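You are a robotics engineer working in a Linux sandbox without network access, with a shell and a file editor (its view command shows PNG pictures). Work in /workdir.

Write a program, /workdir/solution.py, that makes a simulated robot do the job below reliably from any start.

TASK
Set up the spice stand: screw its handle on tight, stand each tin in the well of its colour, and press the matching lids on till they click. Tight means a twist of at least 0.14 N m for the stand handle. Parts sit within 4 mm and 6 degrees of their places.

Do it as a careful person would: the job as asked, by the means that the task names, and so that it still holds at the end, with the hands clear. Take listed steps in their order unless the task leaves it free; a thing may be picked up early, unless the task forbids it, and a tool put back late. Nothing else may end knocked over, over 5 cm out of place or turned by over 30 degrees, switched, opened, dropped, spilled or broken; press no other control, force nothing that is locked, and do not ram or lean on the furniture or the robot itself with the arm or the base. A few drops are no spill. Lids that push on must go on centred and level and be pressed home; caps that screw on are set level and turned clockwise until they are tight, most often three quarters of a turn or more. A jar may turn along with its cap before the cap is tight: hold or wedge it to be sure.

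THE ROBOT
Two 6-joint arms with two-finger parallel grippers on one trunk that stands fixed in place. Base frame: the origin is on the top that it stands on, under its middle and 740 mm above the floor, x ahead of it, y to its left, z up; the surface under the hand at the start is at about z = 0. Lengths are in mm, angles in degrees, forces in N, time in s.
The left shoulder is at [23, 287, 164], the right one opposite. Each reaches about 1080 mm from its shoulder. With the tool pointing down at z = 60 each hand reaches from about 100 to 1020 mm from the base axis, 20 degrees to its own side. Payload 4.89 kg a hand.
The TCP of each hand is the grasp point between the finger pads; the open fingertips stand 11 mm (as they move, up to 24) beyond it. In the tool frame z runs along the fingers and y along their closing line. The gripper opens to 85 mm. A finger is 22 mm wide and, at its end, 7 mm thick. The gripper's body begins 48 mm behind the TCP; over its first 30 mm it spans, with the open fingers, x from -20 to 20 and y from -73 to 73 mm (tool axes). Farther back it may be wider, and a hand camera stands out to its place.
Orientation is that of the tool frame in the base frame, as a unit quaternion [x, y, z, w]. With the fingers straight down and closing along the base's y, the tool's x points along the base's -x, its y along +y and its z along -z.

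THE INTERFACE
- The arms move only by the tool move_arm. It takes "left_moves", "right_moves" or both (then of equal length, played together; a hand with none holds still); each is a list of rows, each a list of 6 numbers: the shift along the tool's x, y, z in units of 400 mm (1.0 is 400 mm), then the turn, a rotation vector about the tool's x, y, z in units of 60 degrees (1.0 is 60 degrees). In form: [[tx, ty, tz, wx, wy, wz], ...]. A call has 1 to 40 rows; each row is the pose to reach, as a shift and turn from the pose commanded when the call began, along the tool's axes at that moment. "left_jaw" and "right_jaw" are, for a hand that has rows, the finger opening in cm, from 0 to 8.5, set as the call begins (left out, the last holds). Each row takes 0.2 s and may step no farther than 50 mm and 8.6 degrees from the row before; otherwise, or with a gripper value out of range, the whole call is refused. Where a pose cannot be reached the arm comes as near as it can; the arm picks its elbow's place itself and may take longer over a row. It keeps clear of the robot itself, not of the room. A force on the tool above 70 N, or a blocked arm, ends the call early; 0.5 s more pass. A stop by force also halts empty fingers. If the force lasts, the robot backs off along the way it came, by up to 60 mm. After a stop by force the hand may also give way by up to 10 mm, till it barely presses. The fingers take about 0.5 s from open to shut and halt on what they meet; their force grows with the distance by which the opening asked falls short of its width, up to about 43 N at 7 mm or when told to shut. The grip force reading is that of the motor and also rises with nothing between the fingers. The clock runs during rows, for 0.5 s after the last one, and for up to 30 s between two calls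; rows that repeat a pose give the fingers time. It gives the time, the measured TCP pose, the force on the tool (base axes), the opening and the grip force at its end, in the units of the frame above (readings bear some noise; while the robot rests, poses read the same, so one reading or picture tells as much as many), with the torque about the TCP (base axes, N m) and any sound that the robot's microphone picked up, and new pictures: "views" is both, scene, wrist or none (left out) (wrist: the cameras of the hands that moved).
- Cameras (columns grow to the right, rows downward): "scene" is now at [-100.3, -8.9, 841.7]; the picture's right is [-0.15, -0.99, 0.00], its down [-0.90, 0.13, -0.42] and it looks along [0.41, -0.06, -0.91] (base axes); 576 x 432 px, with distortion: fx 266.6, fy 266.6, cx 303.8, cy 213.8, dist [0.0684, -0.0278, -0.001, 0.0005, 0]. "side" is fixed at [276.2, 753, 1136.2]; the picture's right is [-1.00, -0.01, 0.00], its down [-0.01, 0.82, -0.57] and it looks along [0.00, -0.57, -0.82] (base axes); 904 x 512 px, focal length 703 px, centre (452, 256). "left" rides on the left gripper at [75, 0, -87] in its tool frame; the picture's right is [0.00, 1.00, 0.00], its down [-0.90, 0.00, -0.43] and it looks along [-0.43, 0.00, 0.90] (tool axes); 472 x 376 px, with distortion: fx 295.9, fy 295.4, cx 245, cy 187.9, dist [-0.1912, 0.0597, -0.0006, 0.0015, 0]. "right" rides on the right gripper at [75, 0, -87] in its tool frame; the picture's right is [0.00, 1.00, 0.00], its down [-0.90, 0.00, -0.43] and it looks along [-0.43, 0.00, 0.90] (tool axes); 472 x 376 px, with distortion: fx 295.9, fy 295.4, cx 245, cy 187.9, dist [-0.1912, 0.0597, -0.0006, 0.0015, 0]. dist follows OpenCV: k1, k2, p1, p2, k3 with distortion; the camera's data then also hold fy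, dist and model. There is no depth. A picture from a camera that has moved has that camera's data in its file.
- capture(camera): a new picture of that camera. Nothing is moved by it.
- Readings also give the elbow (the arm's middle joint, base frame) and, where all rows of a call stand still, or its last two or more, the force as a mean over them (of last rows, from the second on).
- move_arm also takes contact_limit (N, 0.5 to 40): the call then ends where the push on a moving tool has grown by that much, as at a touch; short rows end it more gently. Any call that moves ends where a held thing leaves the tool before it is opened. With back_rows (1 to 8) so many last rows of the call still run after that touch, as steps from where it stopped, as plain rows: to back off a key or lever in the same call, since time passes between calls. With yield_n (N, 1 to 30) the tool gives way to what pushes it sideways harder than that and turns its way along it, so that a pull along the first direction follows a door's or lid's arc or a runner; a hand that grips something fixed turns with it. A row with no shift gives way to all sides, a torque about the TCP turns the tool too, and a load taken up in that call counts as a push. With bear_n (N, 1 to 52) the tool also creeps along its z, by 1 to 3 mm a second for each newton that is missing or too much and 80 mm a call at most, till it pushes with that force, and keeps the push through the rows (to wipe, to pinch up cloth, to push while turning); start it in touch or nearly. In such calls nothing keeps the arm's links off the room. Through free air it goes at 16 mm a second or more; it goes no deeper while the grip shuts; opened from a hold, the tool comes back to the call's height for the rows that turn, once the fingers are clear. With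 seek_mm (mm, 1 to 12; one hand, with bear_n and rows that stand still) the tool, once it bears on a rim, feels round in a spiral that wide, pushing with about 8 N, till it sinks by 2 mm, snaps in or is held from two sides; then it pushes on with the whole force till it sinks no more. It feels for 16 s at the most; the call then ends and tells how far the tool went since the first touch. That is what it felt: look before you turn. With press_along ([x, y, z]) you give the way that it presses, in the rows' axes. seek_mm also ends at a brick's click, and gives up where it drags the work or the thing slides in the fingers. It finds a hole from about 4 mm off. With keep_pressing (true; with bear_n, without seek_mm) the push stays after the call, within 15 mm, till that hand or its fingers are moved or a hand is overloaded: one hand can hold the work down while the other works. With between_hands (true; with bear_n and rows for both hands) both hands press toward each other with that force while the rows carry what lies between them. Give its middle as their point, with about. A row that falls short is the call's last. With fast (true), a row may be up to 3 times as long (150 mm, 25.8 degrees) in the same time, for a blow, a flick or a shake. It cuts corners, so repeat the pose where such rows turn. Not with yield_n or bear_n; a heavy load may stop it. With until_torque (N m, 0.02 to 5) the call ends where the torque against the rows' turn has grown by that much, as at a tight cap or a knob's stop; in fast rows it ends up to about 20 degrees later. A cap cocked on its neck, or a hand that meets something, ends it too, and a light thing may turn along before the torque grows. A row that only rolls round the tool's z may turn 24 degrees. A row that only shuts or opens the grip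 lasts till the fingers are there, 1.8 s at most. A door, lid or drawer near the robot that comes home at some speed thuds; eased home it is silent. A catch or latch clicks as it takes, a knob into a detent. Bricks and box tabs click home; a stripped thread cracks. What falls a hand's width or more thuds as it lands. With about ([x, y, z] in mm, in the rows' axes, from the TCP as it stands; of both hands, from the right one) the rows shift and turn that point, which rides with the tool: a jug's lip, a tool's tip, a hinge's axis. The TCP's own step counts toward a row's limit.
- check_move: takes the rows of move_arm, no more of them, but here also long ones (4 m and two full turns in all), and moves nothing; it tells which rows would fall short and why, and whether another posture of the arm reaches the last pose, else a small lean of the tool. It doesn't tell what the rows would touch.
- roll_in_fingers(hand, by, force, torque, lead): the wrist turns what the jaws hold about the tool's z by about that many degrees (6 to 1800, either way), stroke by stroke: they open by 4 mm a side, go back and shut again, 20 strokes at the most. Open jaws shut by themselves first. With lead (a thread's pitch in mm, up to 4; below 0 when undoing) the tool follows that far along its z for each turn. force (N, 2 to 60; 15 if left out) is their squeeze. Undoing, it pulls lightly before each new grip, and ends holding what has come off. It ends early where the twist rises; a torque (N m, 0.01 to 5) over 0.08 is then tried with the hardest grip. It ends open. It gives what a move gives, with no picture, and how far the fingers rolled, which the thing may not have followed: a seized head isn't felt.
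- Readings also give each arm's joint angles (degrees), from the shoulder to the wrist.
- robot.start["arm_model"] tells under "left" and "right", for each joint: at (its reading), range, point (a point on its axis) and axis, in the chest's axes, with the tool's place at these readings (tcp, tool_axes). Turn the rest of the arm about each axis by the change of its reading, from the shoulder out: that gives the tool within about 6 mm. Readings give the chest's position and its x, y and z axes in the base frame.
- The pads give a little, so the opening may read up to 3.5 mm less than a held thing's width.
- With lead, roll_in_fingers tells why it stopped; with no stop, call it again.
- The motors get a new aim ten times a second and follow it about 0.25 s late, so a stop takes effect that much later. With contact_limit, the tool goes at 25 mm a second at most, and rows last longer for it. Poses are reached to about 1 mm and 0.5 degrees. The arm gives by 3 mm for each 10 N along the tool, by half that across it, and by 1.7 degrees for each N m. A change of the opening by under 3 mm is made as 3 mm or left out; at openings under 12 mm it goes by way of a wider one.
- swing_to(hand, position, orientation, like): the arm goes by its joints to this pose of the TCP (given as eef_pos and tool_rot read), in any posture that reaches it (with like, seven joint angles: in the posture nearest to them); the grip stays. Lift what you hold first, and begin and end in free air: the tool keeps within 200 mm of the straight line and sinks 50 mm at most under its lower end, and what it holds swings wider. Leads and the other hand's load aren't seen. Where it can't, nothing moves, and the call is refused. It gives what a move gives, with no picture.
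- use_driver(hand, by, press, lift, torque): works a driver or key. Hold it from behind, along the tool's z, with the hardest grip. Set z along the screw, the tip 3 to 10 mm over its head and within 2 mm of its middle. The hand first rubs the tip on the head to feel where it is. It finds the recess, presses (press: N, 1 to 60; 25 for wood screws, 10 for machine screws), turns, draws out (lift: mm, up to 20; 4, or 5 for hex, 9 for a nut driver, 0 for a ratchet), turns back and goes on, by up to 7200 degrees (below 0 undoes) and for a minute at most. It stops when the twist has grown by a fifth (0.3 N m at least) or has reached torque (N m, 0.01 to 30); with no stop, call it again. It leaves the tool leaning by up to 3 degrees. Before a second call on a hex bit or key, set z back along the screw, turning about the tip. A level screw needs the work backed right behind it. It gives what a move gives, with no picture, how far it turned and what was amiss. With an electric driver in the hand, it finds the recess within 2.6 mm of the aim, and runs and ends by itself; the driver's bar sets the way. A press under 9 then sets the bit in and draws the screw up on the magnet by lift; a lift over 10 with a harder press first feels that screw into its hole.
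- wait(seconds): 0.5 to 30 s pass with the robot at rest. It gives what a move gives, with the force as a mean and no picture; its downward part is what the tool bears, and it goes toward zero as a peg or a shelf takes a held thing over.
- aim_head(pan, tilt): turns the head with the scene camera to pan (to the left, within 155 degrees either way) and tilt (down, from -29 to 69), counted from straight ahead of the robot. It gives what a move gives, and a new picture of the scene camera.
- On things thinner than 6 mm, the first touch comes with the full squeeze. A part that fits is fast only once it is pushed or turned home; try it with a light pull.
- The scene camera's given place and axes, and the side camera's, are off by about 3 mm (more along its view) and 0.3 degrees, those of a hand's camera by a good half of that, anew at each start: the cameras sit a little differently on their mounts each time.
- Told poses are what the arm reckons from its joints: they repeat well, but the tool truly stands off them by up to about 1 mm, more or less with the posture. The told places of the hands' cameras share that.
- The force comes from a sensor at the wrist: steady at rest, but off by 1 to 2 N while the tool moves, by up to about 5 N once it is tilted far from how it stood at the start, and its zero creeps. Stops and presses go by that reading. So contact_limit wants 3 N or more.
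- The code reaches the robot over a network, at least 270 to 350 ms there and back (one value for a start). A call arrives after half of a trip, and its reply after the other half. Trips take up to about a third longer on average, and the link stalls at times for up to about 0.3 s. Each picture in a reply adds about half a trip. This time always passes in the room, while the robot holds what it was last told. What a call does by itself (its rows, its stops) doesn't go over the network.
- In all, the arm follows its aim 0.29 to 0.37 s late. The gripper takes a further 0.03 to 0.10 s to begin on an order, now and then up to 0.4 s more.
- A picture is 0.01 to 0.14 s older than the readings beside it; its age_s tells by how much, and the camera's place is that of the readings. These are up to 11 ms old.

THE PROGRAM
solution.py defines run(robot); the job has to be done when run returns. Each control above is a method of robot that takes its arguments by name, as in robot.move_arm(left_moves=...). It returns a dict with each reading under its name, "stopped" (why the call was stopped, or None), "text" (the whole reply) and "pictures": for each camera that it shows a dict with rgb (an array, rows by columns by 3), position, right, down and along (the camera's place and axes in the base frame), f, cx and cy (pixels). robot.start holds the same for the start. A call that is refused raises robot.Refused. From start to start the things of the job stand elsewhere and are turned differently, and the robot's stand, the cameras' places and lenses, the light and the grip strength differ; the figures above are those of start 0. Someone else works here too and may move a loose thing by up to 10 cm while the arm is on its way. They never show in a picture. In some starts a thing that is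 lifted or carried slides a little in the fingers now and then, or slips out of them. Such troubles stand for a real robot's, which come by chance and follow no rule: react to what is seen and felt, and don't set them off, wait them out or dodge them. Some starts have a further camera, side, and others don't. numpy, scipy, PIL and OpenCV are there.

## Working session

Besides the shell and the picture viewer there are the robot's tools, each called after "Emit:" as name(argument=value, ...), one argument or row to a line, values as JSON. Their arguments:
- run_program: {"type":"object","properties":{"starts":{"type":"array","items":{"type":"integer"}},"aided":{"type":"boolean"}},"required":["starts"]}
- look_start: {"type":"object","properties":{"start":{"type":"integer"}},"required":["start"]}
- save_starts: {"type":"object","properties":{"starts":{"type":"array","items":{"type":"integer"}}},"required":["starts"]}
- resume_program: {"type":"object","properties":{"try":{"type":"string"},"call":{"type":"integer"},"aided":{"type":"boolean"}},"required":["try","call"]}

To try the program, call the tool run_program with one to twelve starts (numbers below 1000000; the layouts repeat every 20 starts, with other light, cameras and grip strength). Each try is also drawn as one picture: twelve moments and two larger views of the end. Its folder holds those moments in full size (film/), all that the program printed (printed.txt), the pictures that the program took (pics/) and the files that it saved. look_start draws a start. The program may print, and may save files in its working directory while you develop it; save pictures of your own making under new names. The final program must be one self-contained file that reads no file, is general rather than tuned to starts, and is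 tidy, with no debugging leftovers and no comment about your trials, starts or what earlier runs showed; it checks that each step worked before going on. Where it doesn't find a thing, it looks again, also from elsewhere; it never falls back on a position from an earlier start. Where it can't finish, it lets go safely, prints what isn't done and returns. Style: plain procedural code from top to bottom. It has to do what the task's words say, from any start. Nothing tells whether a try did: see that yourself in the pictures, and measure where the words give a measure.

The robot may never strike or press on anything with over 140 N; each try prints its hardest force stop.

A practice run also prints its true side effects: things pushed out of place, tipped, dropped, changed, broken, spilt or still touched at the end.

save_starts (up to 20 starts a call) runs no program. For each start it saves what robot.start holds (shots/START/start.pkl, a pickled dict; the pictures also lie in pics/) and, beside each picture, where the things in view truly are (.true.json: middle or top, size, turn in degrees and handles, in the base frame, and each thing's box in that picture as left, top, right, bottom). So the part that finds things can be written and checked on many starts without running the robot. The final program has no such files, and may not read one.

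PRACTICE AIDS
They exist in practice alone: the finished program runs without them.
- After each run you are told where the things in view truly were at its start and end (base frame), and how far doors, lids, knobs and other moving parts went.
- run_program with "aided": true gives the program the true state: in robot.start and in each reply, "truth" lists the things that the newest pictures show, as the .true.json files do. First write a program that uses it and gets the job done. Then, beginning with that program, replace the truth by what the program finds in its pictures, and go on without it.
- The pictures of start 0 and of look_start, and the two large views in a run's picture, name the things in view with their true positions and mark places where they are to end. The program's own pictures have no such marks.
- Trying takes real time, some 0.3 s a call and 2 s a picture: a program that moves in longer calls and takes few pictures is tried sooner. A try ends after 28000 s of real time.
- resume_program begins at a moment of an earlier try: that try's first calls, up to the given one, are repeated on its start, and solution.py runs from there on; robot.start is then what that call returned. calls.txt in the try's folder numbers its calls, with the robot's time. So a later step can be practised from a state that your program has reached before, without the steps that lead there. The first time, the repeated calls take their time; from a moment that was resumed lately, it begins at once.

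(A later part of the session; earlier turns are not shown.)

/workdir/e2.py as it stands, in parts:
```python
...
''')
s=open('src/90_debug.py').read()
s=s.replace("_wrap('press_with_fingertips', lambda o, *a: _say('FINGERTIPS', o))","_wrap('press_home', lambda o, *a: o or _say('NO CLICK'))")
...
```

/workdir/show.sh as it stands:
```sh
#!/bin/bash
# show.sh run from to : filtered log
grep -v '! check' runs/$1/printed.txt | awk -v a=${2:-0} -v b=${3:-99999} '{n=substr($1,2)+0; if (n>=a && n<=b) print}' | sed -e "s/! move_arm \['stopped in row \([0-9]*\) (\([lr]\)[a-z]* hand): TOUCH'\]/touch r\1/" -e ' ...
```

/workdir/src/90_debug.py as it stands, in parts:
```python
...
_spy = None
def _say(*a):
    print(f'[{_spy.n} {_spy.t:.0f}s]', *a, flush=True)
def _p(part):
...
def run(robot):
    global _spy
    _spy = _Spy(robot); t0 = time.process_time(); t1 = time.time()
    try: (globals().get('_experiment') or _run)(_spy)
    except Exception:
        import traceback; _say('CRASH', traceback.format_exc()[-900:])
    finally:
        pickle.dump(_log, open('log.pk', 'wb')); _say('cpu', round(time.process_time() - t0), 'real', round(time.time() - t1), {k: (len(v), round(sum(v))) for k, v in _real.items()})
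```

Emit:
run_program(
  starts=[41,42,45,50,54,55,56,58],
  aided=true,
)

```text
start 41: the program ran to its end; ended at 1033 s after 549 calls; force stops 0; side effects: none; picture: runs/018_start41/film.png
truly, at the start (base frame, mm): spice stand middle [360.0, 36.0, 30.0], turned -90.0 degrees; yellow spice tin middle [382.0, 403.0, 32.0], turned -104.0 degrees; red spice tin middle [162.0, 188.0, 23.0], turned 87.0 degrees; green spice tin middle [535.0, 341.0, 31.0], turned 157.0 degrees; white spice tin middle [181.0, 327.0, 26.0], turned 14.0 degrees; black spice tin middle [451.0, 215.0, 36.0], turned -72.0 degrees; purple spice tin middle [347.0, 255.0, 36.0], turned -61.0 degrees; yellow tin lid middle [474.0, -293.0, 17.0], turned -135.0 degrees; red tin lid middle [478.0, -206.0, 17.0], turned 144.0 degrees; green tin lid middle [358.0, -129.0, 17.0], turned 90.0 degrees; white tin lid middle [448.0, -130.0, 17.0], turned 90.0 degrees; black tin lid middle [280.0, -131.0, 17.0], turned -31.0 degrees; purple tin lid middle [298.0, -282.0, 17.0], turned -152.0 degrees; stand handle middle [291.0, -203.0, 25.0], turned 90.0 degrees; spice stand leaflet middle [633.0, 45.0, 133.0], turned -91.0 degrees
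truly, at the end (base frame, mm): spice stand middle [358.0, 36.0, 30.0], turned -100.0 degrees; yellow spice tin middle [346.0, -34.0, 48.0], turned -142.0 degrees; red spice tin middle [414.0, -9.0, 48.0], turned -127.0 degrees; green spice tin middle [425.0, 61.0, 48.0], turned 149.0 degrees; white spice tin middle [372.0, 106.0, 48.0], turned -106.0 degrees; black spice tin middle [303.0, 81.0, 48.0], turned -128.0 degrees; purple spice tin middle [291.0, 10.0, 48.0], turned -126.0 degrees; yellow tin lid middle [346.0, -34.0, 70.0], turned -106.0 degrees; red tin lid middle [414.0, -9.0, 70.0], turned 84.0 degrees; green tin lid middle [425.0, 61.0, 70.0], turned 59.0 degrees; white tin lid middle [372.0, 106.0, 70.0], turned -154.0 degrees; black tin lid middle [303.0, 81.0, 70.0], turned 101.0 degrees; purple tin lid middle [291.0, 10.0, 70.0], turned 12.0 degrees; stand handle middle [358.0, 36.0, 83.0], turned -65.0 degrees; green napkin middle [338.0, -514.0, 23.0], its own corners [[353.0, -517.0, 1.0], [371.0, -410.0, 1.0], [306.0, -445.0, 14.0], [321.0, -633.0, 1.0]], 23% lying open
8.4, 8.0, 93.4] tilt 1
[446 860s] felt round
[446 860s] short 4.0 off [0.  0.1] F [0.2, -1.1, 3.4]
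[449 864s] in place purple lid False [290.6, 9.4, 70.0] tilt 0 0.46 true [292.0, 11.0, 71.0] 0
[451 866s] in place purple lid False [290.6, 9.2, 70.0] tilt 0 0.5 true [292.0, 11.0, 71.0] 0
[451 866s] == put_on purple lid FAILED
[456 875s] examine purple lid True ('[292.1, 10.1, 73.4] tilt 1', 0.77) true [292.0, 11.0, 71.0] 0
[459 880s] examine purple lid True ('[291.3, 10.5, 73.6] tilt 1', 0.75) true [292.0, 11.0, 71.0] 0
[462 883s] examine purple lid True ('[291.6, 10.8, 73.0] tilt 1', 0.78) true [292.0, 11.0, 71.0] 0
[462 883s] pick purple lid 45 FAILED 49.6
[465 886s] examine purple lid True ('[291.7, 10.3, 75.0] tilt 4', 0.86) true [292.0, 11.0, 71.0] 0
[467 888s] examine purple lid True ('[291.7, 10.3, 74.8] tilt 5', 0.86) true [292.0, 11.0, 71.0] 0
[472 897s] pick purple lid 30 left 48.0
[480 908s] set down [ 380. -236.   98.]
[487 919s] examine purple lid True ('[400.7, -200.6, 17.0] tilt 0', 0.79) true [400.0, -200.0, 17.0] 0
[489 921s] examine purple lid True ('[400.9, -200.7, 17.0] tilt 0', 0.79) true [400.0, -200.0, 17.0] 0
[494 929s] pick purple lid 0 right 49.9
[497 932s] in hand [ 2.4  0.1 -2.3] swivel 1.9 0.72 [287.9, 8.1, 138.8] tilt 2
[501 944s] felt round
[501 944s] short 3.5 off [0.2 0.1] F [0.8, -0.3, 3.1]
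[504 947s] in place purple lid True [291.4, 9.8, 70.0] tilt 0 0.64 true [290.0, 9.0, 71.0] 0
[506 954s]    ! move_arm ['heard: snap', 'stopped in row 20 (right hand): TOUCH'] [292.6, 11.3, 101.2] F [1.0, -0.4, 3.2] Mz 0.03 w 0.0
[507 955s] == put_on purple lid True
[510 958s] examine black lid True ('[280.7, -132.2, 17.0] tilt 0', 0.77) true [280.0, -131.0, 17.0] 0
[512 960s] examine black lid True ('[280.8, -132.3, 17.0] tilt 0', 0.77) true [280.0, -131.0, 17.0] 0
[517 967s] pick black lid 0 right 50.9
[524 983s] felt round
[524 983s] CAUGHT 8.9 off [-0.4 -0.1] F [1.4, 0.2, 0.5]
[532 999s] felt round
[532 999s] CAUGHT 8.9 off [ 0.1 -0.2] F [1.2, 0.6, 1.1]
[540 1014s] felt round
[540 1014s] short 1.6 off [-0.2 -0.6] F [-0.3, 0.7, 3.5]
[543 1017s] in place black lid True [301.3, 80.3, 70.0] tilt 0 0.63 true [302.0, 81.0, 71.0] 0
[545 1024s]    ! move_arm ['heard: snap', 'stopped in row 20 (right hand): TOUCH'] [301.8, 80.8, 101.0] F [0.9, -0.7, 2.6] Mz 0.03 w 0.0
[546 1026s] == put_on black lid True
All done.
[549 1033s] cpu 37 real 2096 {'move_arm': (332, 1518), 'check_move': (74, 80), 'capture': (138, 199), 'roll_in_fingers': (5, 251)}

start 42: the program ran to its end; ended at 794 s after 402 calls; force stops 0; side effects: none; picture: runs/018_start42/film.png
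truly, at the start (base frame, mm): spice stand middle [353.0, -21.0, 30.0], turned -89.0 degrees; yellow spice tin middle [359.0, 319.0, 36.0], turned 40.0 degrees; red spice tin middle [260.0, 158.0, 36.0], turned -107.0 degrees; green spice tin middle [455.0, 320.0, 36.0], turned -126.0 degrees; white spice tin middle [166.0, 273.0, 26.0], turned -45.0 degrees; black spice tin middle [480.0, 170.0, 36.0], turned 108.0 degrees; purple spice tin middle [350.0, 144.0, 36.0], turned -138.0 degrees; yellow tin lid middle [268.0, -269.0, 17.0], turned 91.0 degrees; red tin lid middle [518.0, -319.0, 15.0], turned 59.0 degrees; green tin lid middle [357.0, -185.0, 17.0], turned 91.0 degrees; white tin lid middle [446.0, -196.0, 17.0], turned 70.0 degrees; black tin lid middle [267.0, -187.0, 17.0], turned 91.0 degrees; purple tin lid middle [302.0, -371.0, 17.0], turned -101.0 degrees; stand handle middle [409.0, -320.0, 25.0], turned -116.0 degrees; spice stand leaflet middle [631.0, 5.0, 133.0], turned -89.0 degrees; white prep board middle [353.0, -21.0, 5.0], turned -89.0 degrees
truly, at the end (base frame, mm): spice stand middle [353.0, -21.0, 30.0], turned -90.0 degrees; yellow spice tin middle [354.0, -94.0, 48.0], turned -65.0 degrees; red spice tin middle [414.0, -57.0, 48.0], turned -155.0 degrees; green spice tin middle [415.0, 15.0, 48.0], turned -127.0 degrees; white spice tin middle [353.0, 50.0, 48.0], turned 57.0 degrees; black spice tin middle [290.0, 13.0, 48.0], turned 53.0 degrees; purple spice tin middle [290.0, -59.0, 48.0], turned 150.0 degrees; yellow tin lid middle [354.0, -94.0, 70.0], turned -175.0 degrees; red tin lid middle [414.0, -57.0, 70.0], turned 19.0 degrees; green tin lid middle [415.0, 15.0, 70.0], turned 62.0 degrees; white tin lid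 middle [353.0, 50.0, 70.0], turned 147.0 degrees; black tin lid middle [290.0, 13.0, 70.0], turned 165.0 degrees; purple tin lid middle [290.0, -59.0, 70.0], turned -92.0 degrees; stand handle middle [353.0, -21.0, 83.0], turned 153.0 degrees; green napkin middle [338.0, -614.0, 23.0], its own corners [[353.0, -617.0, 1.0], [371.0, -510.0, 1.0], [306.0, -545.0, 14.0], [321.0, -733.0, 1.0]], 23% lying open
ht 50.0
[315 629s] felt round
[315 629s] short 2.0 off [ 1.3 -0.3] F [-0.6, 0.6, 3.2]
[318 632s] in place red lid True [413.6, -58.8, 70.0] tilt 0 0.7 true [413.0, -57.0, 71.0] 0
[320 639s]    ! move_arm ['heard: snap', 'stopped in row 20 (right hand): TOUCH'] [414.5, -58.7, 101.2] F [-0.5, 0.1, 3.9] Mz 0.0 w 0.0
[321 640s] == put_on red lid True
[326 650s] examine yellow lid True ('[269.2, -270.2, 17.0] tilt 0', 0.84) true [269.0, -269.0, 17.0] 0
[328 653s] examine yellow lid True ('[269.2, -270.2, 17.0] tilt 0', 0.83) true [269.0, -269.0, 17.0] 0
[333 660s] pick yellow lid 0 left 50.4
[336 665s] in hand [ 1.6 -0.4 -2.1] swivel 1.4 0.75 [351.4, -95.6, 137.9] tilt 2
[340 677s] felt round
[340 677s] short 4.2 off [-0.1  0. ] F [-0.4, 0.4, 3.0]
[343 680s] in place yellow lid True [355.5, -94.0, 70.0] tilt 0 0.66 true [354.0, -94.0, 71.0] 0
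[345 687s]    ! move_arm ['heard: snap', 'stopped in row 21 (left hand): TOUCH'] [356.5, -94.4, 101.2] F [-0.2, 1.2, 3.8] Mz 0.0 w 0.0
[346 689s] == put_on yellow lid True
[352 700s] examine purple lid True ('[301.7, -371.2, 17.0] tilt 0', 0.75) true [302.0, -371.0, 17.0] 0
[354 702s] examine purple lid True ('[301.6, -371.2, 17.0] tilt 0', 0.76) true [302.0, -371.0, 17.0] 0
[359 709s] pick purple lid 0 left 50.0
[366 718s] in hand [ 1.  -0.2 -1.7] swivel 0.4 0.78 [291.4, -58.2, 92.8] tilt 0
[368 728s] felt round
[368 728s] short 3.0 off [0.2 0.3] F [-0.5, 0.2, 2.8]
[371 731s] in place purple lid True [289.3, -59.3, 70.0] tilt 0 0.69 true [290.0, -59.0, 71.0] 0
[373 738s]    ! move_arm ['heard: snap', 'stopped in row 20 (left hand): TOUCH'] [290.0, -60.6, 101.1] F [0.1, 0.0, 2.9] Mz -0.01 w 0.0
[374 739s] == put_on purple lid True
[380 750s] examine black lid True ('[266.3, -188.6, 17.0] tilt 0', 0.76) true [267.0, -187.0, 17.0] 0
[382 752s] examine black lid True ('[266.5, -188.2, 17.0] tilt 0', 0.73) true [267.0, -187.0, 17.0] 0
[387 760s] pick black lid 0 right 50.8
[390 766s] in hand [-0.3  2.  -0.1] swivel 0.1 0.62 [287.1, 13.0, 136.4] tilt 0
[394 777s] felt round
[394 777s] short 1.4 off [ 0.2 -0.2] F [0.2, -0.2, 3.1]
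[397 780s] in place black lid True [287.8, 13.1, 70.0] tilt 0 0.6 true [289.0, 13.0, 71.0] 0
[399 788s]    ! move_arm ['heard: snap', 'stopped in row 20 (right hand): TOUCH'] [288.7, 14.2, 101.2] F [-0.9, 0.0, 3.7] Mz -0.01 w 0.0
[400 789s] == put_on black lid True
All done.
[402 794s] cpu 33 real 1514 {'move_arm': (242, 1018), 'check_move': (55, 69), 'capture': (100, 154), 'roll_in_fingers': (5, 230)}

start 45: the program ran to its end; ended at 885 s after 447 calls; force stops 0; side effects: none; picture: runs/018_start45/film.png
truly, at the start (base frame, mm): spice stand middle [313.0, 3.0, 30.0], turned -90.0 degrees; yellow spice tin middle [360.0, 352.0, 36.0], turned -82.0 degrees; red spice tin middle [210.0, 202.0, 36.0], turned -128.0 degrees; green spice tin middle [330.0, 268.0, 36.0], turned -174.0 degrees; white spice tin middle [140.0, 308.0, 26.0], turned 84.0 degrees; black spice tin middle [432.0, 173.0, 36.0], turned 118.0 degrees; purple spice tin middle [303.0, 161.0, 36.0], turned 26.0 degrees; yellow tin lid middle [384.0, -313.0, 17.0], turned 42.0 degrees; red tin lid middle [281.0, -342.0, 17.0], turned 161.0 degrees; green tin lid middle [348.0, -170.0, 17.0], turned -143.0 degrees; white tin lid middle [441.0, -163.0, 17.0], turned 175.0 degrees; black tin lid middle [199.0, -158.0, 17.0], turned -62.0 degrees; purple tin lid middle [470.0, -297.0, 15.0], turned 35.0 degrees; stand handle middle [376.0, -238.0, 25.0], turned 33.0 degrees; spice stand leaflet middle [583.0, 3.0, 133.0], turned -90.0 degrees; white prep board middle [313.0, 3.0, 5.0], turned -90.0 degrees
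truly, at the end (base frame, mm): spice stand middle [312.0, 3.0, 30.0], turned -91.0 degrees; yellow spice tin middle [312.0, -69.0, 48.0], turned 164.0 degrees; red spice tin middle [373.0, -35.0, 48.0], turned -168.0 degrees; green spice tin middle [376.0, 37.0, 48.0], turned 178.0 degrees; white spice tin middle [315.0, 76.0, 48.0], turned 27.0 degrees; black spice tin middle [252.0, 41.0, 48.0], turned 42.0 degrees; purple spice tin middle [249.0, -32.0, 48.0], turned -46.0 degrees; yellow tin lid middle [312.0, -69.0, 70.0], turned 133.0 degrees; red tin lid middle [373.0, -35.0, 70.0], turned -172.0 degrees; green tin lid middle [376.0, 38.0, 71.0], turned -175.0 degrees; white tin lid middle [315.0, 76.0, 70.0], turned -116.0 degrees; black tin lid middle [252.0, 41.0, 70.0], turned 119.0 degrees; purple tin lid middle [249.0, -32.0, 70.0], turned -8.0 degrees; stand handle middle [312.0, 3.0, 83.0], turned 158.0 degrees; green napkin middle [288.0, -564.0, 23.0], its own corners [[303.0, -567.0, 1.0], [321.0, -460.0, 1.0], [256.0, -495.0, 14.0], [271.0, -683.0, 1.0]], 23% lying open
7s] in place red lid True [372.7, -34.4, 70.0] tilt 0 0.74 true [373.0, -34.0, 71.0] 0
[361 724s]    ! move_arm ['heard: snap', 'stopped in row 20 (left hand): TOUCH'] [373.3, -35.6, 101.4] F [1.3, 1.2, 3.1] Mz 0.02 w 0.0
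[362 726s] == put_on red lid True
[369 735s] examine yellow lid True ('[382.8, -320.3, 17.0] tilt 0', 0.79) true [382.0, -321.0, 17.0] 0
[371 737s] examine yellow lid True ('[382.9, -320.2, 17.0] tilt 0', 0.79) true [382.0, -321.0, 17.0] 0
[376 745s] pick yellow lid 0 right 49.9
[383 762s] felt round
[383 762s] CAUGHT 9.0 off [0.4 0. ] F [0.8, -0.4, 0.7]
[387 765s] in hand [ 1.4 -0.2 -1.9] swivel 1.0 0.79 [310.5, -69.6, 137.9] tilt 1
[391 777s] felt round
[391 777s] short 3.3 off [-0.8 -0.6] F [1.4, -0.9, 3.0]
[394 780s] in place yellow lid True [310.7, -71.3, 70.0] tilt 0 0.51 true [312.0, -69.0, 71.0] 0
[396 787s]    ! move_arm ['heard: snap', 'stopped in row 20 (right hand): TOUCH'] [311.3, -70.9, 101.1] F [0.0, -0.7, 3.6] Mz 0.0 w 0.0
[397 788s] == put_on yellow lid True
[400 793s] examine purple lid True ('[471.3, -296.1, 14.7] tilt 18', 0.8) true [471.0, -297.0, 15.0] 19
[402 795s] examine purple lid True ('[471.5, -296.0, 14.7] tilt 18', 0.79) true [471.0, -297.0, 15.0] 19
[407 803s] pick purple lid 0 right 50.4
[414 820s] felt round
[414 820s] short 1.4 off [-0.2  0.2] F [1.5, -1.4, 2.2]
[417 824s] in place purple lid True [249.4, -32.2, 70.0] tilt 0 0.7 true [248.0, -32.0, 71.0] 0
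[419 831s]    ! move_arm ['heard: snap', 'stopped in row 20 (right hand): TOUCH'] [249.6, -31.7, 100.9] F [0.3, -0.6, 3.6] Mz 0.01 w 0.0
[420 832s] == put_on purple lid True
[423 835s] examine black lid True ('[199.5, -157.3, 17.0] tilt 0', 0.74) true [199.0, -158.0, 17.0] 0
[425 837s] examine black lid True ('[199.6, -157.3, 17.0] tilt 0', 0.72) true [199.0, -158.0, 17.0] 0
[430 845s] in hand [ 0.4  1.  -0.6] swivel 1.7 0.75 [199.7, -156.5, 47.4] tilt 2
[430 845s] pick black lid 0 right 49.9
[434 854s] in hand [-0.6 -2.  -0. ] swivel 0.0 0.6 [251.0, 44.0, 136.2] tilt 0
[438 866s] felt round
[438 866s] short 2.0 off [1.  0.3] F [0.4, 0.2, 1.9]
[441 869s] in place black lid True [250.7, 41.5, 70.0] tilt 0 0.58 true [252.0, 40.0, 71.0] 0
[443 876s]    ! move_arm ['heard: snap', 'stopped in row 20 (right hand): TOUCH'] [251.1, 42.2, 101.1] F [-0.1, -1.7, 3.9] Mz 0.01 w 0.0
[444 878s] == put_on black lid True
Not done: green lid
[447 885s] cpu 38 real 1788 {'move_arm': (261, 1220), 'check_move': (73, 97), 'capture': (108, 175), 'roll_in_fingers': (5, 249)}

start 50: the program ran to its end; ended at 811 s after 425 calls; force stops 0; side effects: none; picture: runs/018_start50/film.png
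truly, at the start (base frame, mm): spice stand middle [399.0, -51.0, 30.0], turned -84.0 degrees; yellow spice tin middle [360.0, 277.0, 36.0], turned -140.0 degrees; red spice tin middle [244.0, 140.0, 36.0], turned 129.0 degrees; green spice tin middle [501.0, 259.0, 36.0], turned 99.0 degrees; white spice tin middle [216.0, 235.0, 36.0], turned 61.0 degrees; black spice tin middle [453.0, 133.0, 36.0], turned -72.0 degrees; purple spice tin middle [363.0, 133.0, 36.0], turned -90.0 degrees; yellow tin lid middle [273.0, -294.0, 17.0], turned 90.0 degrees; red tin lid middle [499.0, -348.0, 17.0], turned -95.0 degrees; green tin lid middle [382.0, -246.0, 17.0], turned 178.0 degrees; white tin lid middle [453.0, -212.0, 17.0], turned 90.0 degrees; black tin lid middle [203.0, -245.0, 14.0], turned -170.0 degrees; purple tin lid middle [308.0, -363.0, 17.0], turned 83.0 degrees; stand handle middle [366.0, -415.0, 15.0], turned -3.0 degrees; spice stand leaflet middle [638.0, -57.0, 133.0], turned -91.0 degrees; white prep board middle [363.0, -47.0, 5.0], turned -90.0 degrees
truly, at the end (base frame, mm): spice stand middle [399.0, -51.0, 30.0], turned -84.0 degrees; yellow spice tin middle [407.0, -124.0, 48.0], turned 144.0 degrees; red spice tin middle [465.0, -80.0, 48.0], turned 96.0 degrees; green spice tin middle [459.0, -9.0, 48.0], turned 112.0 degrees; white spice tin middle [392.0, 21.0, 48.0], turned -3.0 degrees; black spice tin middle [334.0, -23.0, 48.0], turned -90.0 degrees; purple spice tin middle [341.0, -95.0, 48.0], turned -159.0 degrees; yellow tin lid middle [407.0, -124.0, 70.0], turned 66.0 degrees; red tin lid middle [465.0, -79.0, 71.0], turned -115.0 degrees; green tin lid middle [459.0, -9.0, 70.0], turned -51.0 degrees; white tin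 lid middle [392.0, 21.0, 70.0], turned 21.0 degrees; black tin lid middle [334.0, -23.0, 70.0], turned -92.0 degrees; purple tin lid middle [341.0, -95.0, 70.0], turned -179.0 degrees; stand handle middle [399.0, -51.0, 83.0], turned 151.0 degrees; green napkin middle [338.0, -614.0, 23.0], its own corners [[353.0, -617.0, 1.0], [371.0, -510.0, 1.0], [306.0, -545.0, 14.0], [321.0, -733.0, 1.0]], 23% lying open
d lid True [463.8, -81.7, 70.0] tilt 0 0.74 true [463.0, -80.0, 71.0] 0
[328 641s] NO CLICK
[328 641s] == put_on red lid FAILED
[333 650s] examine yellow lid True ('[272.9, -294.7, 17.0] tilt 0', 0.79) true [273.0, -294.0, 17.0] 0
[335 653s] examine yellow lid True ('[273.2, -294.9, 17.0] tilt 0', 0.77) true [273.0, -294.0, 17.0] 0
[340 661s] pick yellow lid 0 left 50.3
[347 675s] felt round
[347 675s] short 1.5 off [0.6 0.3] F [0.1, 1.4, 3.1]
[350 678s] in place yellow lid True [406.1, -124.9, 70.0] tilt 0 0.7 true [406.0, -124.0, 71.0] 0
[352 686s]    ! move_arm ['heard: snap', 'stopped in row 22 (left hand): TOUCH'] [406.6, -125.4, 100.6] F [0.0, 1.0, 2.9] Mz -0.03 w 0.0
[353 687s] == put_on yellow lid True
[358 693s] examine purple lid True ('[308.2, -363.7, 17.0] tilt 0', 0.77) true [308.0, -363.0, 17.0] 0
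[360 695s] examine purple lid True ('[308.0, -363.8, 17.0] tilt 0', 0.76) true [308.0, -363.0, 17.0] 0
[365 703s] pick purple lid 0 left 50.3
[374 722s] felt round
[374 722s] short 1.9 off [ 0.1 -0.5] F [1.3, 0.6, 1.2]
[377 725s] in place purple lid True [341.7, -93.8, 70.0] tilt 0 0.64 true [340.0, -95.0, 71.0] 0
[379 732s]    ! move_arm ['heard: snap', 'stopped in row 22 (left hand): TOUCH'] [341.7, -94.5, 100.6] F [-0.1, 2.2, 2.7] Mz -0.02 w 0.0
[380 733s] == put_on purple lid True
[385 742s] examine black lid True ('[202.6, -246.4, 14.3] tilt 18', 0.8) true [203.0, -245.0, 14.0] 17
[387 744s] examine black lid True ('[202.7, -246.4, 14.3] tilt 18', 0.8) true [203.0, -245.0, 14.0] 17
[392 752s] pick black lid 60 right 49.6
[400 764s] set down [ 319. -236.   63.]
[403 767s] examine black lid True ('[250.3, -224.7, 17.0] tilt 0', 0.76) true [250.0, -224.0, 17.0] 0
[405 769s] examine black lid True ('[250.2, -224.7, 17.0] tilt 0', 0.72) true [250.0, -224.0, 17.0] 0
[410 778s] in hand [ 0.2 -0.4 -1. ] swivel 2.3 0.72 [249.9, -225.4, 47.3] tilt 2
[410 778s] pick black lid 0 right 50.0
[413 783s] in hand [-0.7  2.  -0. ] swivel 0.0 0.53 [330.5, -23.9, 135.5] tilt 0
[417 794s] felt round
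[417 794s] short 1.8 off [ 0.6 -0.3] F [-0.8, 2.9, 2.4]
[420 797s] in place black lid True [332.2, -23.4, 70.0] tilt 0 0.57 true [333.0, -24.0, 71.0] 0
[422 804s]    ! move_arm ['heard: snap', 'stopped in row 19 (right hand): TOUCH'] [332.8, -23.0, 101.5] F [-0.4, 1.3, 2.0] Mz -0.01 w 0.0
[423 806s] == put_on black lid True
Not done: red lid
[425 810s] cpu 34 real 1689 {'move_arm': (251, 1188), 'check_move': (66, 77), 'capture': (103, 151), 'roll_in_fingers': (5, 232)}

start 54: the program ran to its end; ended at 450 s after 191 calls; force stops 0; side effects: none; picture: runs/018_start54/film.png
truly, at the start (base frame, mm): spice stand middle [363.0, -47.0, 30.0], turned -90.0 degrees; yellow spice tin middle [416.0, 206.0, 36.0], turned -55.0 degrees; red spice tin middle [335.0, 353.0, 23.0], turned 175.0 degrees; green spice tin middle [562.0, 251.0, 23.0], turned -99.0 degrees; white spice tin middle [176.0, 191.0, 26.0], turned 157.0 degrees; black spice tin middle [438.0, 120.0, 36.0], turned -36.0 degrees; purple spice tin middle [346.0, 128.0, 36.0], turned 58.0 degrees; yellow tin lid middle [273.0, -294.0, 17.0], turned 90.0 degrees; red tin lid middle [474.0, -342.0, 17.0], turned -102.0 degrees; green tin lid middle [373.0, -212.0, 17.0], turned 23.0 degrees; white tin lid middle [480.0, -217.0, 17.0], turned -45.0 degrees; black tin lid middle [256.0, -203.0, 17.0], turned 63.0 degrees; purple tin lid middle [382.0, -366.0, 17.0], turned -5.0 degrees; stand handle middle [302.0, -368.0, 25.0], turned -138.0 degrees; spice stand leaflet middle [633.0, -122.0, 133.0], turned -90.0 degrees
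truly, at the end (base frame, mm): spice stand middle [362.0, -47.0, 30.0], turned -90.0 degrees; yellow spice tin middle [416.0, 206.0, 36.0], turned -55.0 degrees; red spice tin middle [335.0, 353.0, 23.0], turned 175.0 degrees; green spice tin middle [526.0, 346.0, 23.0], turned 120.0 degrees; white spice tin middle [363.0, 25.0, 48.0], turned 137.0 degrees; black spice tin middle [438.0, 120.0, 36.0], turned -36.0 degrees; purple spice tin middle [346.0, 128.0, 36.0], turned 58.0 degrees; yellow tin lid middle [273.0, -294.0, 17.0], turned 90.0 degrees; red tin lid middle [474.0, -342.0, 17.0], turned -102.0 degrees; green tin lid middle [373.0, -212.0, 17.0], turned 23.0 degrees; white tin lid middle [480.0, -217.0, 17.0], turned -45.0 degrees; black tin lid middle [256.0, -203.0, 17.0], turned 63.0 degrees; purple tin lid middle [382.0, -366.0, 17.0], turned -5.0 degrees; stand handle middle [362.0, -47.0, 83.0], turned -125.0 degrees; white prep board middle [363.0, -47.0, 5.0], turned -90.0 degrees
. -213.  330.]
[191 450s] pick white lid 60 FAILED 45.2
[191 450s] NO ROUTE right [525. 347.  93.] [ 458. -281.   91.]
[191 450s] NO ROUTE right [525. 347.  93.] [ 448. -276.   91.]
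[191 450s] NO ROUTE right [525. 347.  93.] [ 470. -284.   91.]
[191 450s] NO ROUTE right [525. 347.  93.] [ 430. -174.   91.]
[191 450s] NO ROUTE right [525. 347.  93.] [ 423. -184.   91.]
[191 450s] NO ROUTE right [525. 347.  93.] [ 418. -195.   91.]
[191 450s] pick white lid 45 FAILED 45.2
[191 450s] NO ROUTE right [525. 347.  93.] [ 458. -281.   91.]
[191 450s] NO ROUTE right [525. 347.  93.] [ 448. -276.   91.]
[191 450s] NO ROUTE right [525. 347.  93.] [ 470. -284.   91.]
[191 450s] NO ROUTE right [525. 347.  93.] [ 430. -174.   91.]
[191 450s] NO ROUTE right [525. 347.  93.] [ 423. -184.   91.]
[191 450s] NO ROUTE right [525. 347.  93.] [ 418. -195.   91.]
[191 450s] pick white lid 45 FAILED 45.2
[191 450s] NO ROUTE right [525. 347.  93.] [ 473. -264.  106.]
[191 450s] NO ROUTE right [525. 347.  93.] [ 465. -262.  106.]
[191 450s] NO ROUTE right [525. 347.  93.] [ 473. -171.  106.]
[191 450s] NO ROUTE right [525. 347.  93.] [ 458. -259.  106.]
[191 450s] NO ROUTE right [525. 347.  93.] [ 465. -173.  106.]
[191 450s] NO ROUTE right [525. 347.  93.] [ 451. -254.  106.]
[191 450s] pick white lid 30 FAILED 45.2
[191 450s] NO ROUTE right [525. 347.  93.] [ 473. -264.  106.]
[191 450s] NO ROUTE right [525. 347.  93.] [ 465. -262.  106.]
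[191 450s] NO ROUTE right [525. 347.  93.] [ 473. -171.  106.]
[191 450s] NO ROUTE right [525. 347.  93.] [ 458. -259.  106.]
[191 450s] NO ROUTE right [525. 347.  93.] [ 465. -173.  106.]
[191 450s] NO ROUTE right [525. 347.  93.] [ 451. -254.  106.]
[191 450s] pick white lid 30 FAILED 45.2
[191 450s] MAKE ROOM white lid
[191 450s] NO ROUTE right [525. 347.  93.] [ 481. -217.  109.]
[191 450s] NO ROUTE right [525. 347.  93.] [ 481. -217.  109.]
[191 450s] NO ROUTE right [525. 347.  93.] [ 481. -217.  109.]
[191 450s] NO ROUTE right [525. 347.  93.] [ 481. -217.  109.]
[191 450s] NO ROUTE right [525. 347.  93.] [ 481. -217.  109.]
[191 450s] NO ROUTE right [525. 347.  93.] [ 481. -217.  109.]
[191 450s] pick white lid 0 FAILED 45.2
[191 450s] NO ROUTE right [525. 347.  93.] [ 444. -417.  290.]
Not done: green tin, red tin, yellow tin, purple tin, black tin, white lid, green lid, red lid, yellow lid, purple lid, black lid
[191 450s] cpu 86 real 805 {'move_arm': (103, 351), 'check_move': (42, 86), 'capture': (41, 63), 'roll_in_fingers': (5, 208)}

start 55: the program ran to its end; ended at 859 s after 447 calls; force stops 0; side effects: none; picture: runs/018_start55/film.png
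truly, at the start (base frame, mm): spice stand middle [304.0, 13.0, 30.0], turned -90.0 degrees; yellow spice tin middle [403.0, 389.0, 30.0], turned 146.0 degrees; red spice tin middle [242.0, 165.0, 36.0], turned 7.0 degrees; green spice tin middle [432.0, 311.0, 36.0], turned -169.0 degrees; white spice tin middle [166.0, 238.0, 36.0], turned 140.0 degrees; black spice tin middle [365.0, 199.0, 36.0], turned -5.0 degrees; purple spice tin middle [304.0, 193.0, 36.0], turned -90.0 degrees; yellow tin lid middle [214.0, -234.0, 17.0], turned 90.0 degrees; red tin lid middle [255.0, -298.0, 17.0], turned 92.0 degrees; green tin lid middle [304.0, -152.0, 17.0], turned 90.0 degrees; white tin lid middle [391.0, -198.0, 17.0], turned -138.0 degrees; black tin lid middle [214.0, -152.0, 17.0], turned 90.0 degrees; purple tin lid middle [418.0, -280.0, 17.0], turned 90.0 degrees; stand handle middle [327.0, -446.0, 15.0], turned -99.0 degrees; spice stand leaflet middle [580.0, -30.0, 133.0], turned -92.0 degrees; white prep board middle [304.0, 13.0, 5.0], turned -90.0 degrees
truly, at the end (base frame, mm): spice stand middle [303.0, 13.0, 30.0], turned -91.0 degrees; yellow spice tin middle [303.0, -58.0, 48.0], turned 117.0 degrees; red spice tin middle [367.0, -24.0, 48.0], turned -41.0 degrees; green spice tin middle [366.0, 47.0, 48.0], turned -158.0 degrees; white spice tin middle [305.0, 85.0, 48.0], turned 135.0 degrees; black spice tin middle [242.0, 51.0, 48.0], turned -73.0 degrees; purple spice tin middle [241.0, -22.0, 48.0], turned -114.0 degrees; yellow tin lid middle [303.0, -58.0, 70.0], turned 157.0 degrees; red tin lid middle [367.0, -24.0, 71.0], turned -121.0 degrees; green tin lid middle [366.0, 47.0, 70.0], turned 54.0 degrees; white tin lid middle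 [305.0, 85.0, 70.0], turned -42.0 degrees; black tin lid middle [242.0, 51.0, 71.0], turned 50.0 degrees; purple tin lid middle [241.0, -22.0, 70.0], turned 65.0 degrees; stand handle middle [303.0, 13.0, 83.0], turned 126.0 degrees; green napkin middle [288.0, -564.0, 23.0], its own corners [[303.0, -567.0, 1.0], [319.0, -460.0, 1.0], [253.0, -495.0, 14.0], [271.0, -683.0, 1.0]], 23% lying open
234.5, 17.0] tilt 0', 0.87) true [214.0, -234.0, 17.0] 0
[351 690s] examine yellow lid True ('[215.8, -234.5, 17.0] tilt 0', 0.87) true [214.0, -234.0, 17.0] 0
[356 698s] pick yellow lid 60 right 49.5
[364 710s] set down [ 344. -303.   63.]
[367 714s] examine yellow lid True ('[300.0, -249.7, 17.0] tilt 0', 0.88) true [298.0, -249.0, 17.0] 0
[369 716s] examine yellow lid True ('[299.9, -249.8, 17.0] tilt 0', 0.87) true [298.0, -249.0, 17.0] 0
[374 724s] pick yellow lid 0 right 50.8
[377 728s] in hand [ 1.9 -0.2 -0.1] swivel 0.2 0.6 [302.2, -61.9, 136.6] tilt 0
[381 740s] felt round
[381 740s] CAUGHT 5.5 off [ 0.2 -0.3] F [-0.5, -0.6, 0.7]
[385 743s] in hand [ 1.4 -0.1 -2.6] swivel 1.0 0.74 [302.5, -61.8, 137.7] tilt 1
[389 755s] felt round
[389 755s] short 4.0 off [-0.2 -0.2] F [0.5, -0.4, 2.9]
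[392 758s] in place yellow lid False [302.4, -60.1, 70.0] tilt 0 0.46 true [302.0, -59.0, 71.0] 0
[394 760s] in place yellow lid True [302.2, -57.9, 70.0] tilt 0 0.67 true [302.0, -59.0, 71.0] 0
[396 767s]    ! move_arm ['heard: snap', 'stopped in row 20 (right hand): TOUCH'] [303.1, -57.4, 101.3] F [-0.5, -1.4, 3.7] Mz 0.05 w 0.0
[397 768s] == put_on yellow lid True
[400 771s] examine purple lid True ('[420.0, -280.3, 17.0] tilt 0', 0.84) true [419.0, -280.0, 17.0] 0
[402 774s] examine purple lid True ('[420.0, -280.3, 17.0] tilt 0', 0.85) true [419.0, -280.0, 17.0] 0
[407 782s] pick purple lid 0 right 50.5
[414 798s] felt round
[414 798s] short 1.4 off [-0.2  0.4] F [1.3, -0.9, 1.2]
[417 801s] in place purple lid True [242.5, -22.4, 70.0] tilt 0 0.7 true [240.0, -23.0, 71.0] 0
[419 807s]    ! move_arm ['heard: snap', 'stopped in row 19 (right hand): TOUCH'] [243.4, -22.4, 101.3] F [-0.6, -1.1, 3.9] Mz 0.04 w 0.0
[420 809s] == put_on purple lid True
[423 811s] examine black lid True ('[215.9, -152.5, 17.0] tilt 0', 0.79) true [214.0, -152.0, 17.0] 0
[425 813s] examine black lid True ('[216.0, -152.4, 17.0] tilt 0', 0.79) true [214.0, -152.0, 17.0] 0
[430 821s] pick black lid 0 right 50.2
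[437 837s] felt round
[437 837s] short 1.4 off [-0.2  0.4] F [-0.5, -1.7, 3.4]
[438 838s]    ! move_arm ['heard: snap'] [242.8, 48.3, 86.5] F [-0.1, -1.2, 1.0] Mz 0.05 w 61.1
[440 840s] in place black lid True [243.1, 48.0, 70.0] tilt 0 0.56 true [242.0, 49.0, 71.0] 0
[445 854s] NO CLICK
[445 854s] == put_on black lid FAILED
Not done: red lid, black lid
[447 859s] cpu 43 real 1703 {'move_arm': (259, 1156), 'check_move': (73, 89), 'capture': (110, 167), 'roll_in_fingers': (5, 237)}

start 56: the program ran to its end; ended at 881 s after 435 calls; force stops 0; side effects: none; picture: runs/018_start56/film.png
truly, at the start (base frame, mm): spice stand middle [311.0, 1.0, 30.0], turned -89.0 degrees; yellow spice tin middle [319.0, 397.0, 23.0], turned 174.0 degrees; red spice tin middle [185.0, 176.0, 36.0], turned -121.0 degrees; green spice tin middle [507.0, 306.0, 23.0], turned -93.0 degrees; white spice tin middle [185.0, 255.0, 36.0], turned -72.0 degrees; black spice tin middle [429.0, 162.0, 36.0], turned -160.0 degrees; purple spice tin middle [308.0, 181.0, 36.0], turned -89.0 degrees; yellow tin lid middle [365.0, -274.0, 17.0], turned 99.0 degrees; red tin lid middle [455.0, -257.0, 17.0], turned 132.0 degrees; green tin lid middle [313.0, -164.0, 17.0], turned 91.0 degrees; white tin lid middle [403.0, -163.0, 17.0], turned 91.0 degrees; black tin lid middle [359.0, -356.0, 15.0], turned -25.0 degrees; purple tin lid middle [450.0, -349.0, 14.0], turned -101.0 degrees; stand handle middle [289.0, -247.0, 25.0], turned -21.0 degrees; spice stand leaflet middle [583.0, 3.0, 133.0], turned -90.0 degrees; white prep board middle [311.0, 1.0, 5.0], turned -89.0 degrees
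truly, at the end (base frame, mm): spice stand middle [310.0, 1.0, 30.0], turned -89.0 degrees; yellow spice tin middle [312.0, -72.0, 48.0], turned -97.0 degrees; red spice tin middle [374.0, -35.0, 48.0], turned -149.0 degrees; green spice tin middle [371.0, 37.0, 48.0], turned -118.0 degrees; white spice tin middle [309.0, 74.0, 48.0], turned -88.0 degrees; black spice tin middle [247.0, 36.0, 48.0], turned 133.0 degrees; purple spice tin middle [250.0, -37.0, 48.0], turned -171.0 degrees; yellow tin lid middle [312.0, -72.0, 70.0], turned 118.0 degrees; red tin lid middle [374.0, -35.0, 71.0], turned -128.0 degrees; green tin lid middle [371.0, 37.0, 70.0], turned 58.0 degrees; white tin lid middle [309.0, 74.0, 70.0], turned 159.0 degrees; black tin lid middle [247.0, 36.0, 70.0], turned 36.0 degrees; purple tin lid middle [250.0, -37.0, 70.0], turned -35.0 degrees; stand handle middle [310.0, 1.0, 83.0], turned 126.0 degrees; green napkin middle [288.0, -564.0, 23.0], its own corners [[303.0, -567.0, 1.0], [321.0, -460.0, 1.0], [256.0, -495.0, 14.0], [271.0, -683.0, 1.0]], 23% lying open
0.63 true [373.0, -36.0, 71.0] 0
[363 742s] NO CLICK
[363 742s] == put_on red lid FAILED
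[366 745s] examine yellow lid True ('[366.7, -272.8, 17.0] tilt 0', 0.79) true [365.0, -274.0, 17.0] 0
[368 748s] examine yellow lid True ('[366.8, -272.9, 17.0] tilt 0', 0.8) true [365.0, -274.0, 17.0] 0
[373 756s] pick yellow lid 0 right 50.4
[376 760s] in hand [-0.1 -0.1 -0.1] swivel 0.0 0.45 [312.2, -71.7, 136.6] tilt 0
[378 762s] in hand [ 1.6 -0.1 -1.5] swivel 0.2 0.67 [312.2, -72.0, 92.2] tilt 1
[380 772s] felt round
[380 772s] short 2.5 off [ 0.3 -0.2] F [0.0, -0.3, 2.8]
[383 775s] in place yellow lid True [312.2, -69.4, 70.0] tilt 0 0.59 true [311.0, -72.0, 71.0] 0
[385 782s]    ! move_arm ['heard: snap', 'stopped in row 20 (right hand): TOUCH'] [312.4, -69.2, 101.2] F [0.9, 0.4, 1.5] Mz 0.0 w 0.0
[386 784s] == put_on yellow lid True
[389 788s] examine purple lid True ('[452.2, -349.5, 15.0] tilt 16', 0.78) true [451.0, -350.0, 14.0] 16
[391 790s] examine purple lid True ('[452.3, -348.6, 14.4] tilt 16', 0.76) true [451.0, -350.0, 14.0] 16
[396 798s] in hand [-1.1 -1.3 -0. ] swivel 0.0 0.68 [453.5, -347.3, 44.6] tilt 16
[396 798s] pick purple lid 0 right 49.9
[399 803s] in hand [ 1.7  0.1 -0. ] swivel 0.0 0.6 [250.6, -36.3, 136.5] tilt 0
[403 815s] felt round
[403 815s] short 1.8 off [-0.1 -0.8] F [0.6, -1.0, 2.7]
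[406 819s] in place purple lid True [249.1, -35.3, 70.0] tilt 0 0.66 true [250.0, -37.0, 71.0] 0
[408 826s]    ! move_arm ['heard: snap', 'stopped in row 20 (right hand): TOUCH'] [249.5, -34.5, 101.0] F [0.4, -1.1, 2.1] Mz -0.01 w 0.0
[409 828s] == put_on purple lid True
[412 832s] examine black lid True ('[360.2, -355.3, 14.7] tilt 19', 0.55) true [359.0, -357.0, 15.0] 18
[414 835s] examine black lid True ('[360.3, -355.1, 14.7] tilt 19', 0.53) true [359.0, -357.0, 15.0] 18
[419 843s] in hand [ 0.4 -1.1 -2.3] swivel 0.6 0.73 [361.5, -355.9, 47.0] tilt 18
[419 843s] pick black lid 0 right 50.8
[422 849s] in hand [1.6 0.1 0. ] swivel 0.0 0.56 [247.1, 37.0, 136.1] tilt 0
[426 861s] felt round
[426 861s] short 2.2 off [0.1 0.6] F [-0.1, 0.4, 3.5]
[429 864s] in place black lid True [245.9, 37.6, 70.0] tilt 0 0.53 true [246.0, 36.0, 71.0] 0
[431 872s]    ! move_arm ['heard: snap', 'stopped in row 20 (right hand): TOUCH'] [246.0, 38.4, 101.1] F [2.0, -0.2, 1.8] Mz 0.02 w 0.0
[432 873s] == put_on black lid True
Not done: red lid
[435 881s] cpu 31 real 1674 {'move_arm': (258, 1147), 'check_move': (65, 83), 'capture': (107, 172), 'roll_in_fingers': (5, 234)}

start 58: the program ran to its end; ended at 585 s after 323 calls; force stops 0; side effects: none; picture: runs/018_start58/film.png
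truly, at the start (base frame, mm): spice stand middle [313.0, -47.0, 30.0], turned -90.0 degrees; yellow spice tin middle [354.0, 319.0, 32.0], turned 132.0 degrees; red spice tin middle [113.0, 115.0, 23.0], turned 91.0 degrees; green spice tin middle [460.0, 211.0, 36.0], turned -116.0 degrees; white spice tin middle [113.0, 247.0, 23.0], turned 88.0 degrees; black spice tin middle [390.0, 116.0, 36.0], turned 23.0 degrees; purple spice tin middle [313.0, 133.0, 36.0], turned -90.0 degrees; yellow tin lid middle [223.0, -294.0, 17.0], turned 90.0 degrees; red tin lid middle [470.0, -299.0, 15.0], turned -11.0 degrees; green tin lid middle [327.0, -256.0, 17.0], turned -20.0 degrees; white tin lid middle [403.0, -212.0, 17.0], turned 90.0 degrees; black tin lid middle [223.0, -212.0, 17.0], turned 90.0 degrees; purple tin lid middle [294.0, -368.0, 17.0], turned 22.0 degrees; stand handle middle [411.0, -394.0, 22.0], turned -52.0 degrees; spice stand leaflet middle [583.0, -47.0, 133.0], turned -90.0 degrees; white prep board middle [313.0, -47.0, 5.0], turned -90.0 degrees
truly, at the end (base frame, mm): spice stand middle [313.0, -47.0, 30.0], turned -90.0 degrees; yellow spice tin middle [313.0, -119.0, 48.0], turned 48.0 degrees; red spice tin middle [376.0, -83.0, 48.0], turned 14.0 degrees; green spice tin middle [460.0, 211.0, 36.0], turned -116.0 degrees; white spice tin middle [199.0, 200.0, 36.0], turned 123.0 degrees; black spice tin middle [252.0, -11.0, 48.0], turned 48.0 degrees; purple spice tin middle [251.0, -83.0, 48.0], turned -108.0 degrees; yellow tin lid middle [464.0, -130.0, 17.0], turned -75.0 degrees; red tin lid middle [472.0, -300.0, 15.0], turned -11.0 degrees; green tin lid middle [327.0, -256.0, 17.0], turned -20.0 degrees; white tin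 lid middle [403.0, -212.0, 17.0], turned 90.0 degrees; black tin lid middle [252.0, -11.0, 70.0], turned 124.0 degrees; purple tin lid middle [251.0, -83.0, 70.0], turned 111.0 degrees; stand handle middle [435.0, -298.0, 25.0], turned -16.0 degrees; green napkin middle [288.0, -614.0, 23.0], its own corners [[303.0, -617.0, 1.0], [321.0, -510.0, 1.0], [256.0, -545.0, 14.0], [271.0, -733.0, 1.0]], 23% lying open; spice stand leaflet middle [583.0, -47.0, 133.0], turned -90.0 degrees
s] MAKE ROOM red lid
[222 409s] examine yellow lid True ('[223.9, -294.5, 17.0] tilt 0', 0.87) true [223.0, -294.0, 17.0] 0
[224 411s] examine yellow lid True ('[223.9, -294.6, 17.0] tilt 0', 0.87) true [223.0, -294.0, 17.0] 0
[229 418s] pick yellow lid 60 right 49.5
[237 430s] set down [ 304. -345.   63.]
[243 441s] examine yellow lid True ('[248.1, -299.2, 17.0] tilt 0', 0.8) true [249.0, -299.0, 17.0] 0
[245 444s] examine yellow lid True ('[248.0, -299.2, 17.0] tilt 0', 0.79) true [249.0, -299.0, 17.0] 0
[250 452s] pick yellow lid 0 left 50.0
[253 455s] in hand [-8.1 -0.3  1.7] swivel 4.5 0.32 [305.5, -119.9, 135.0] tilt 4
[255 457s] in hand [-0.8 -0.3  0. ] swivel 0.0 0.34 [312.8, -119.0, 90.8] tilt 0
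[257 466s] felt round
[257 466s] short -0.6 off [ 1.3 -0. ] F [0.3, 0.4, 2.3]
[260 470s] in place yellow lid False [313.2, -118.5, 70.0] tilt 0 0.21 true [464.0, -130.0, 17.0] 176
[262 472s] in place yellow lid True [315.1, -116.6, 70.0] tilt 0 0.46 true [464.0, -130.0, 17.0] 176
[267 488s] NO CLICK
[267 488s] == put_on yellow lid FAILED
[272 494s] examine purple lid True ('[293.5, -367.8, 17.0] tilt 0', 0.75) true [294.0, -368.0, 17.0] 0
[274 496s] examine purple lid True ('[293.4, -367.7, 17.0] tilt 0', 0.75) true [294.0, -368.0, 17.0] 0
[279 504s] pick purple lid 0 left 50.8
[288 522s] felt round
[288 522s] short 1.6 off [ 0.3 -0.4] F [-1.3, -0.9, 3.5]
[291 525s] in place purple lid True [251.3, -83.3, 70.0] tilt 0 0.64 true [251.0, -82.0, 71.0] 0
[293 532s]    ! move_arm ['heard: snap', 'stopped in row 19 (left hand): TOUCH'] [251.5, -84.2, 100.8] F [0.4, 0.2, 2.4] Mz 0.02 w 0.0
[294 533s] == put_on purple lid True
[301 544s] examine black lid True ('[224.2, -212.5, 17.0] tilt 0', 0.74) true [223.0, -212.0, 17.0] 0
[303 546s] examine black lid True ('[224.1, -212.4, 17.0] tilt 0', 0.73) true [223.0, -212.0, 17.0] 0
[308 554s] in hand [ 0.4 -0.4 -1.6] swivel 0.4 0.76 [223.7, -213.4, 48.7] tilt 0
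[308 554s] pick black lid 0 right 50.8
[315 569s] felt round
[315 569s] short 2.2 off [ 0.3 -0.1] F [1.0, -0.5, 3.2]
[318 572s] in place black lid True [252.7, -10.7, 70.0] tilt 0 0.64 true [252.0, -11.0, 71.0] 0
[320 579s]    ! move_arm ['heard: snap', 'stopped in row 20 (right hand): TOUCH'] [252.9, -10.5, 101.1] F [0.0, 0.5, 3.5] Mz 0.03 w 0.0
[321 580s] == put_on black lid True
Not done: handle, white tin, green tin, white lid, green lid, red lid, yellow lid
[323 584s] cpu 92 real 1064 {'move_arm': (184, 721), 'check_move': (63, 125), 'capture': (76, 114)}
```

```bash
cd /workdir && python3 - <<'E'
s=open('src/90_debug.py').read()
s=s.replace("print(f'[{_spy.n} {_spy.t:.0f}s]', *a, flush=True)","with open('log.txt', 'a') as f: print(f'[{_spy.n} {_spy.t:.0f}s]', *a, file=f)")
s=s.replace("_say('CRASH', traceback.format_exc()[-900:])","_say('CRASH', traceback.format_exc()[-900:]); print('CRASH')")
open('src/90_debug.py','w').write(s)
s=open('show.sh').read()
s=s.replace("runs/$1/printed.txt","$( [ -f runs/$1/log.txt ] && echo runs/$1/log.txt || echo runs/$1/printed.txt )")
open('show.sh','w').write(s)
E
for s in 41 42 45 50 55 56; do echo == $s; grep -B9 -h 'NO CLICK' runs/018_start$s/printed.txt | grep -E 'snap|short|NO CL' | cut -c1-130; done
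```

```text
== 41
== 42
== 45
[311 627s]    ! move_arm ['heard: snap', 'stopped in row 20 (right hand): TOUCH'] [315.5, 77.0, 101.2] F [0.7, -1.9, 3.6] Mz 0.01 
[329 658s] short 1.3 off [0.4 0.5] F [1.1, -1.3, 3.0]
[330 660s]    ! move_arm ['heard: snap'] [376.5, 36.7, 87.1] F [1.0, -0.8, 0.5] Mz 0.0 w 61.6
[337 677s] NO CLICK
== 50
[302 593s]    ! move_arm ['heard: snap', 'stopped in row 20 (right hand): TOUCH'] [459.2, -8.1, 101.3] F [-0.2, -1.1, 3.1] Mz 0.0 
[320 623s] short 1.1 off [0.2 0.3] F [-0.4, -0.9, 3.4]
[321 625s]    ! move_arm ['heard: snap'] [463.8, -80.7, 87.5] F [-0.1, 0.1, 0.6] Mz -0.03 w 61.2
[328 641s] NO CLICK
== 55
[336 662s] short 1.0 off [0.2 0.5] F [-0.6, -0.3, 3.2]
[337 664s]    ! move_arm ['heard: snap'] [366.4, -24.1, 86.4] F [0.1, -0.5, 0.1] Mz 0.01 w 62.4
[344 680s] NO CLICK
[419 807s]    ! move_arm ['heard: snap', 'stopped in row 19 (right hand): TOUCH'] [243.4, -22.4, 101.3] F [-0.6, -1.1, 3.9] Mz 0.0
[437 837s] short 1.4 off [-0.2  0.4] F [-0.5, -1.7, 3.4]
[438 838s]    ! move_arm ['heard: snap'] [242.8, 48.3, 86.5] F [-0.1, -1.2, 1.0] Mz 0.05 w 61.1
[445 854s] NO CLICK
== 56
[355 723s] short 1.0 off [ 0.5 -0.2] F [0.3, 0.1, 2.9]
[356 725s]    ! move_arm ['heard: snap'] [372.6, -33.2, 86.3] F [0.4, 0.3, -0.1] Mz -0.01 w 61.6
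[363 742s] NO CLICK
```

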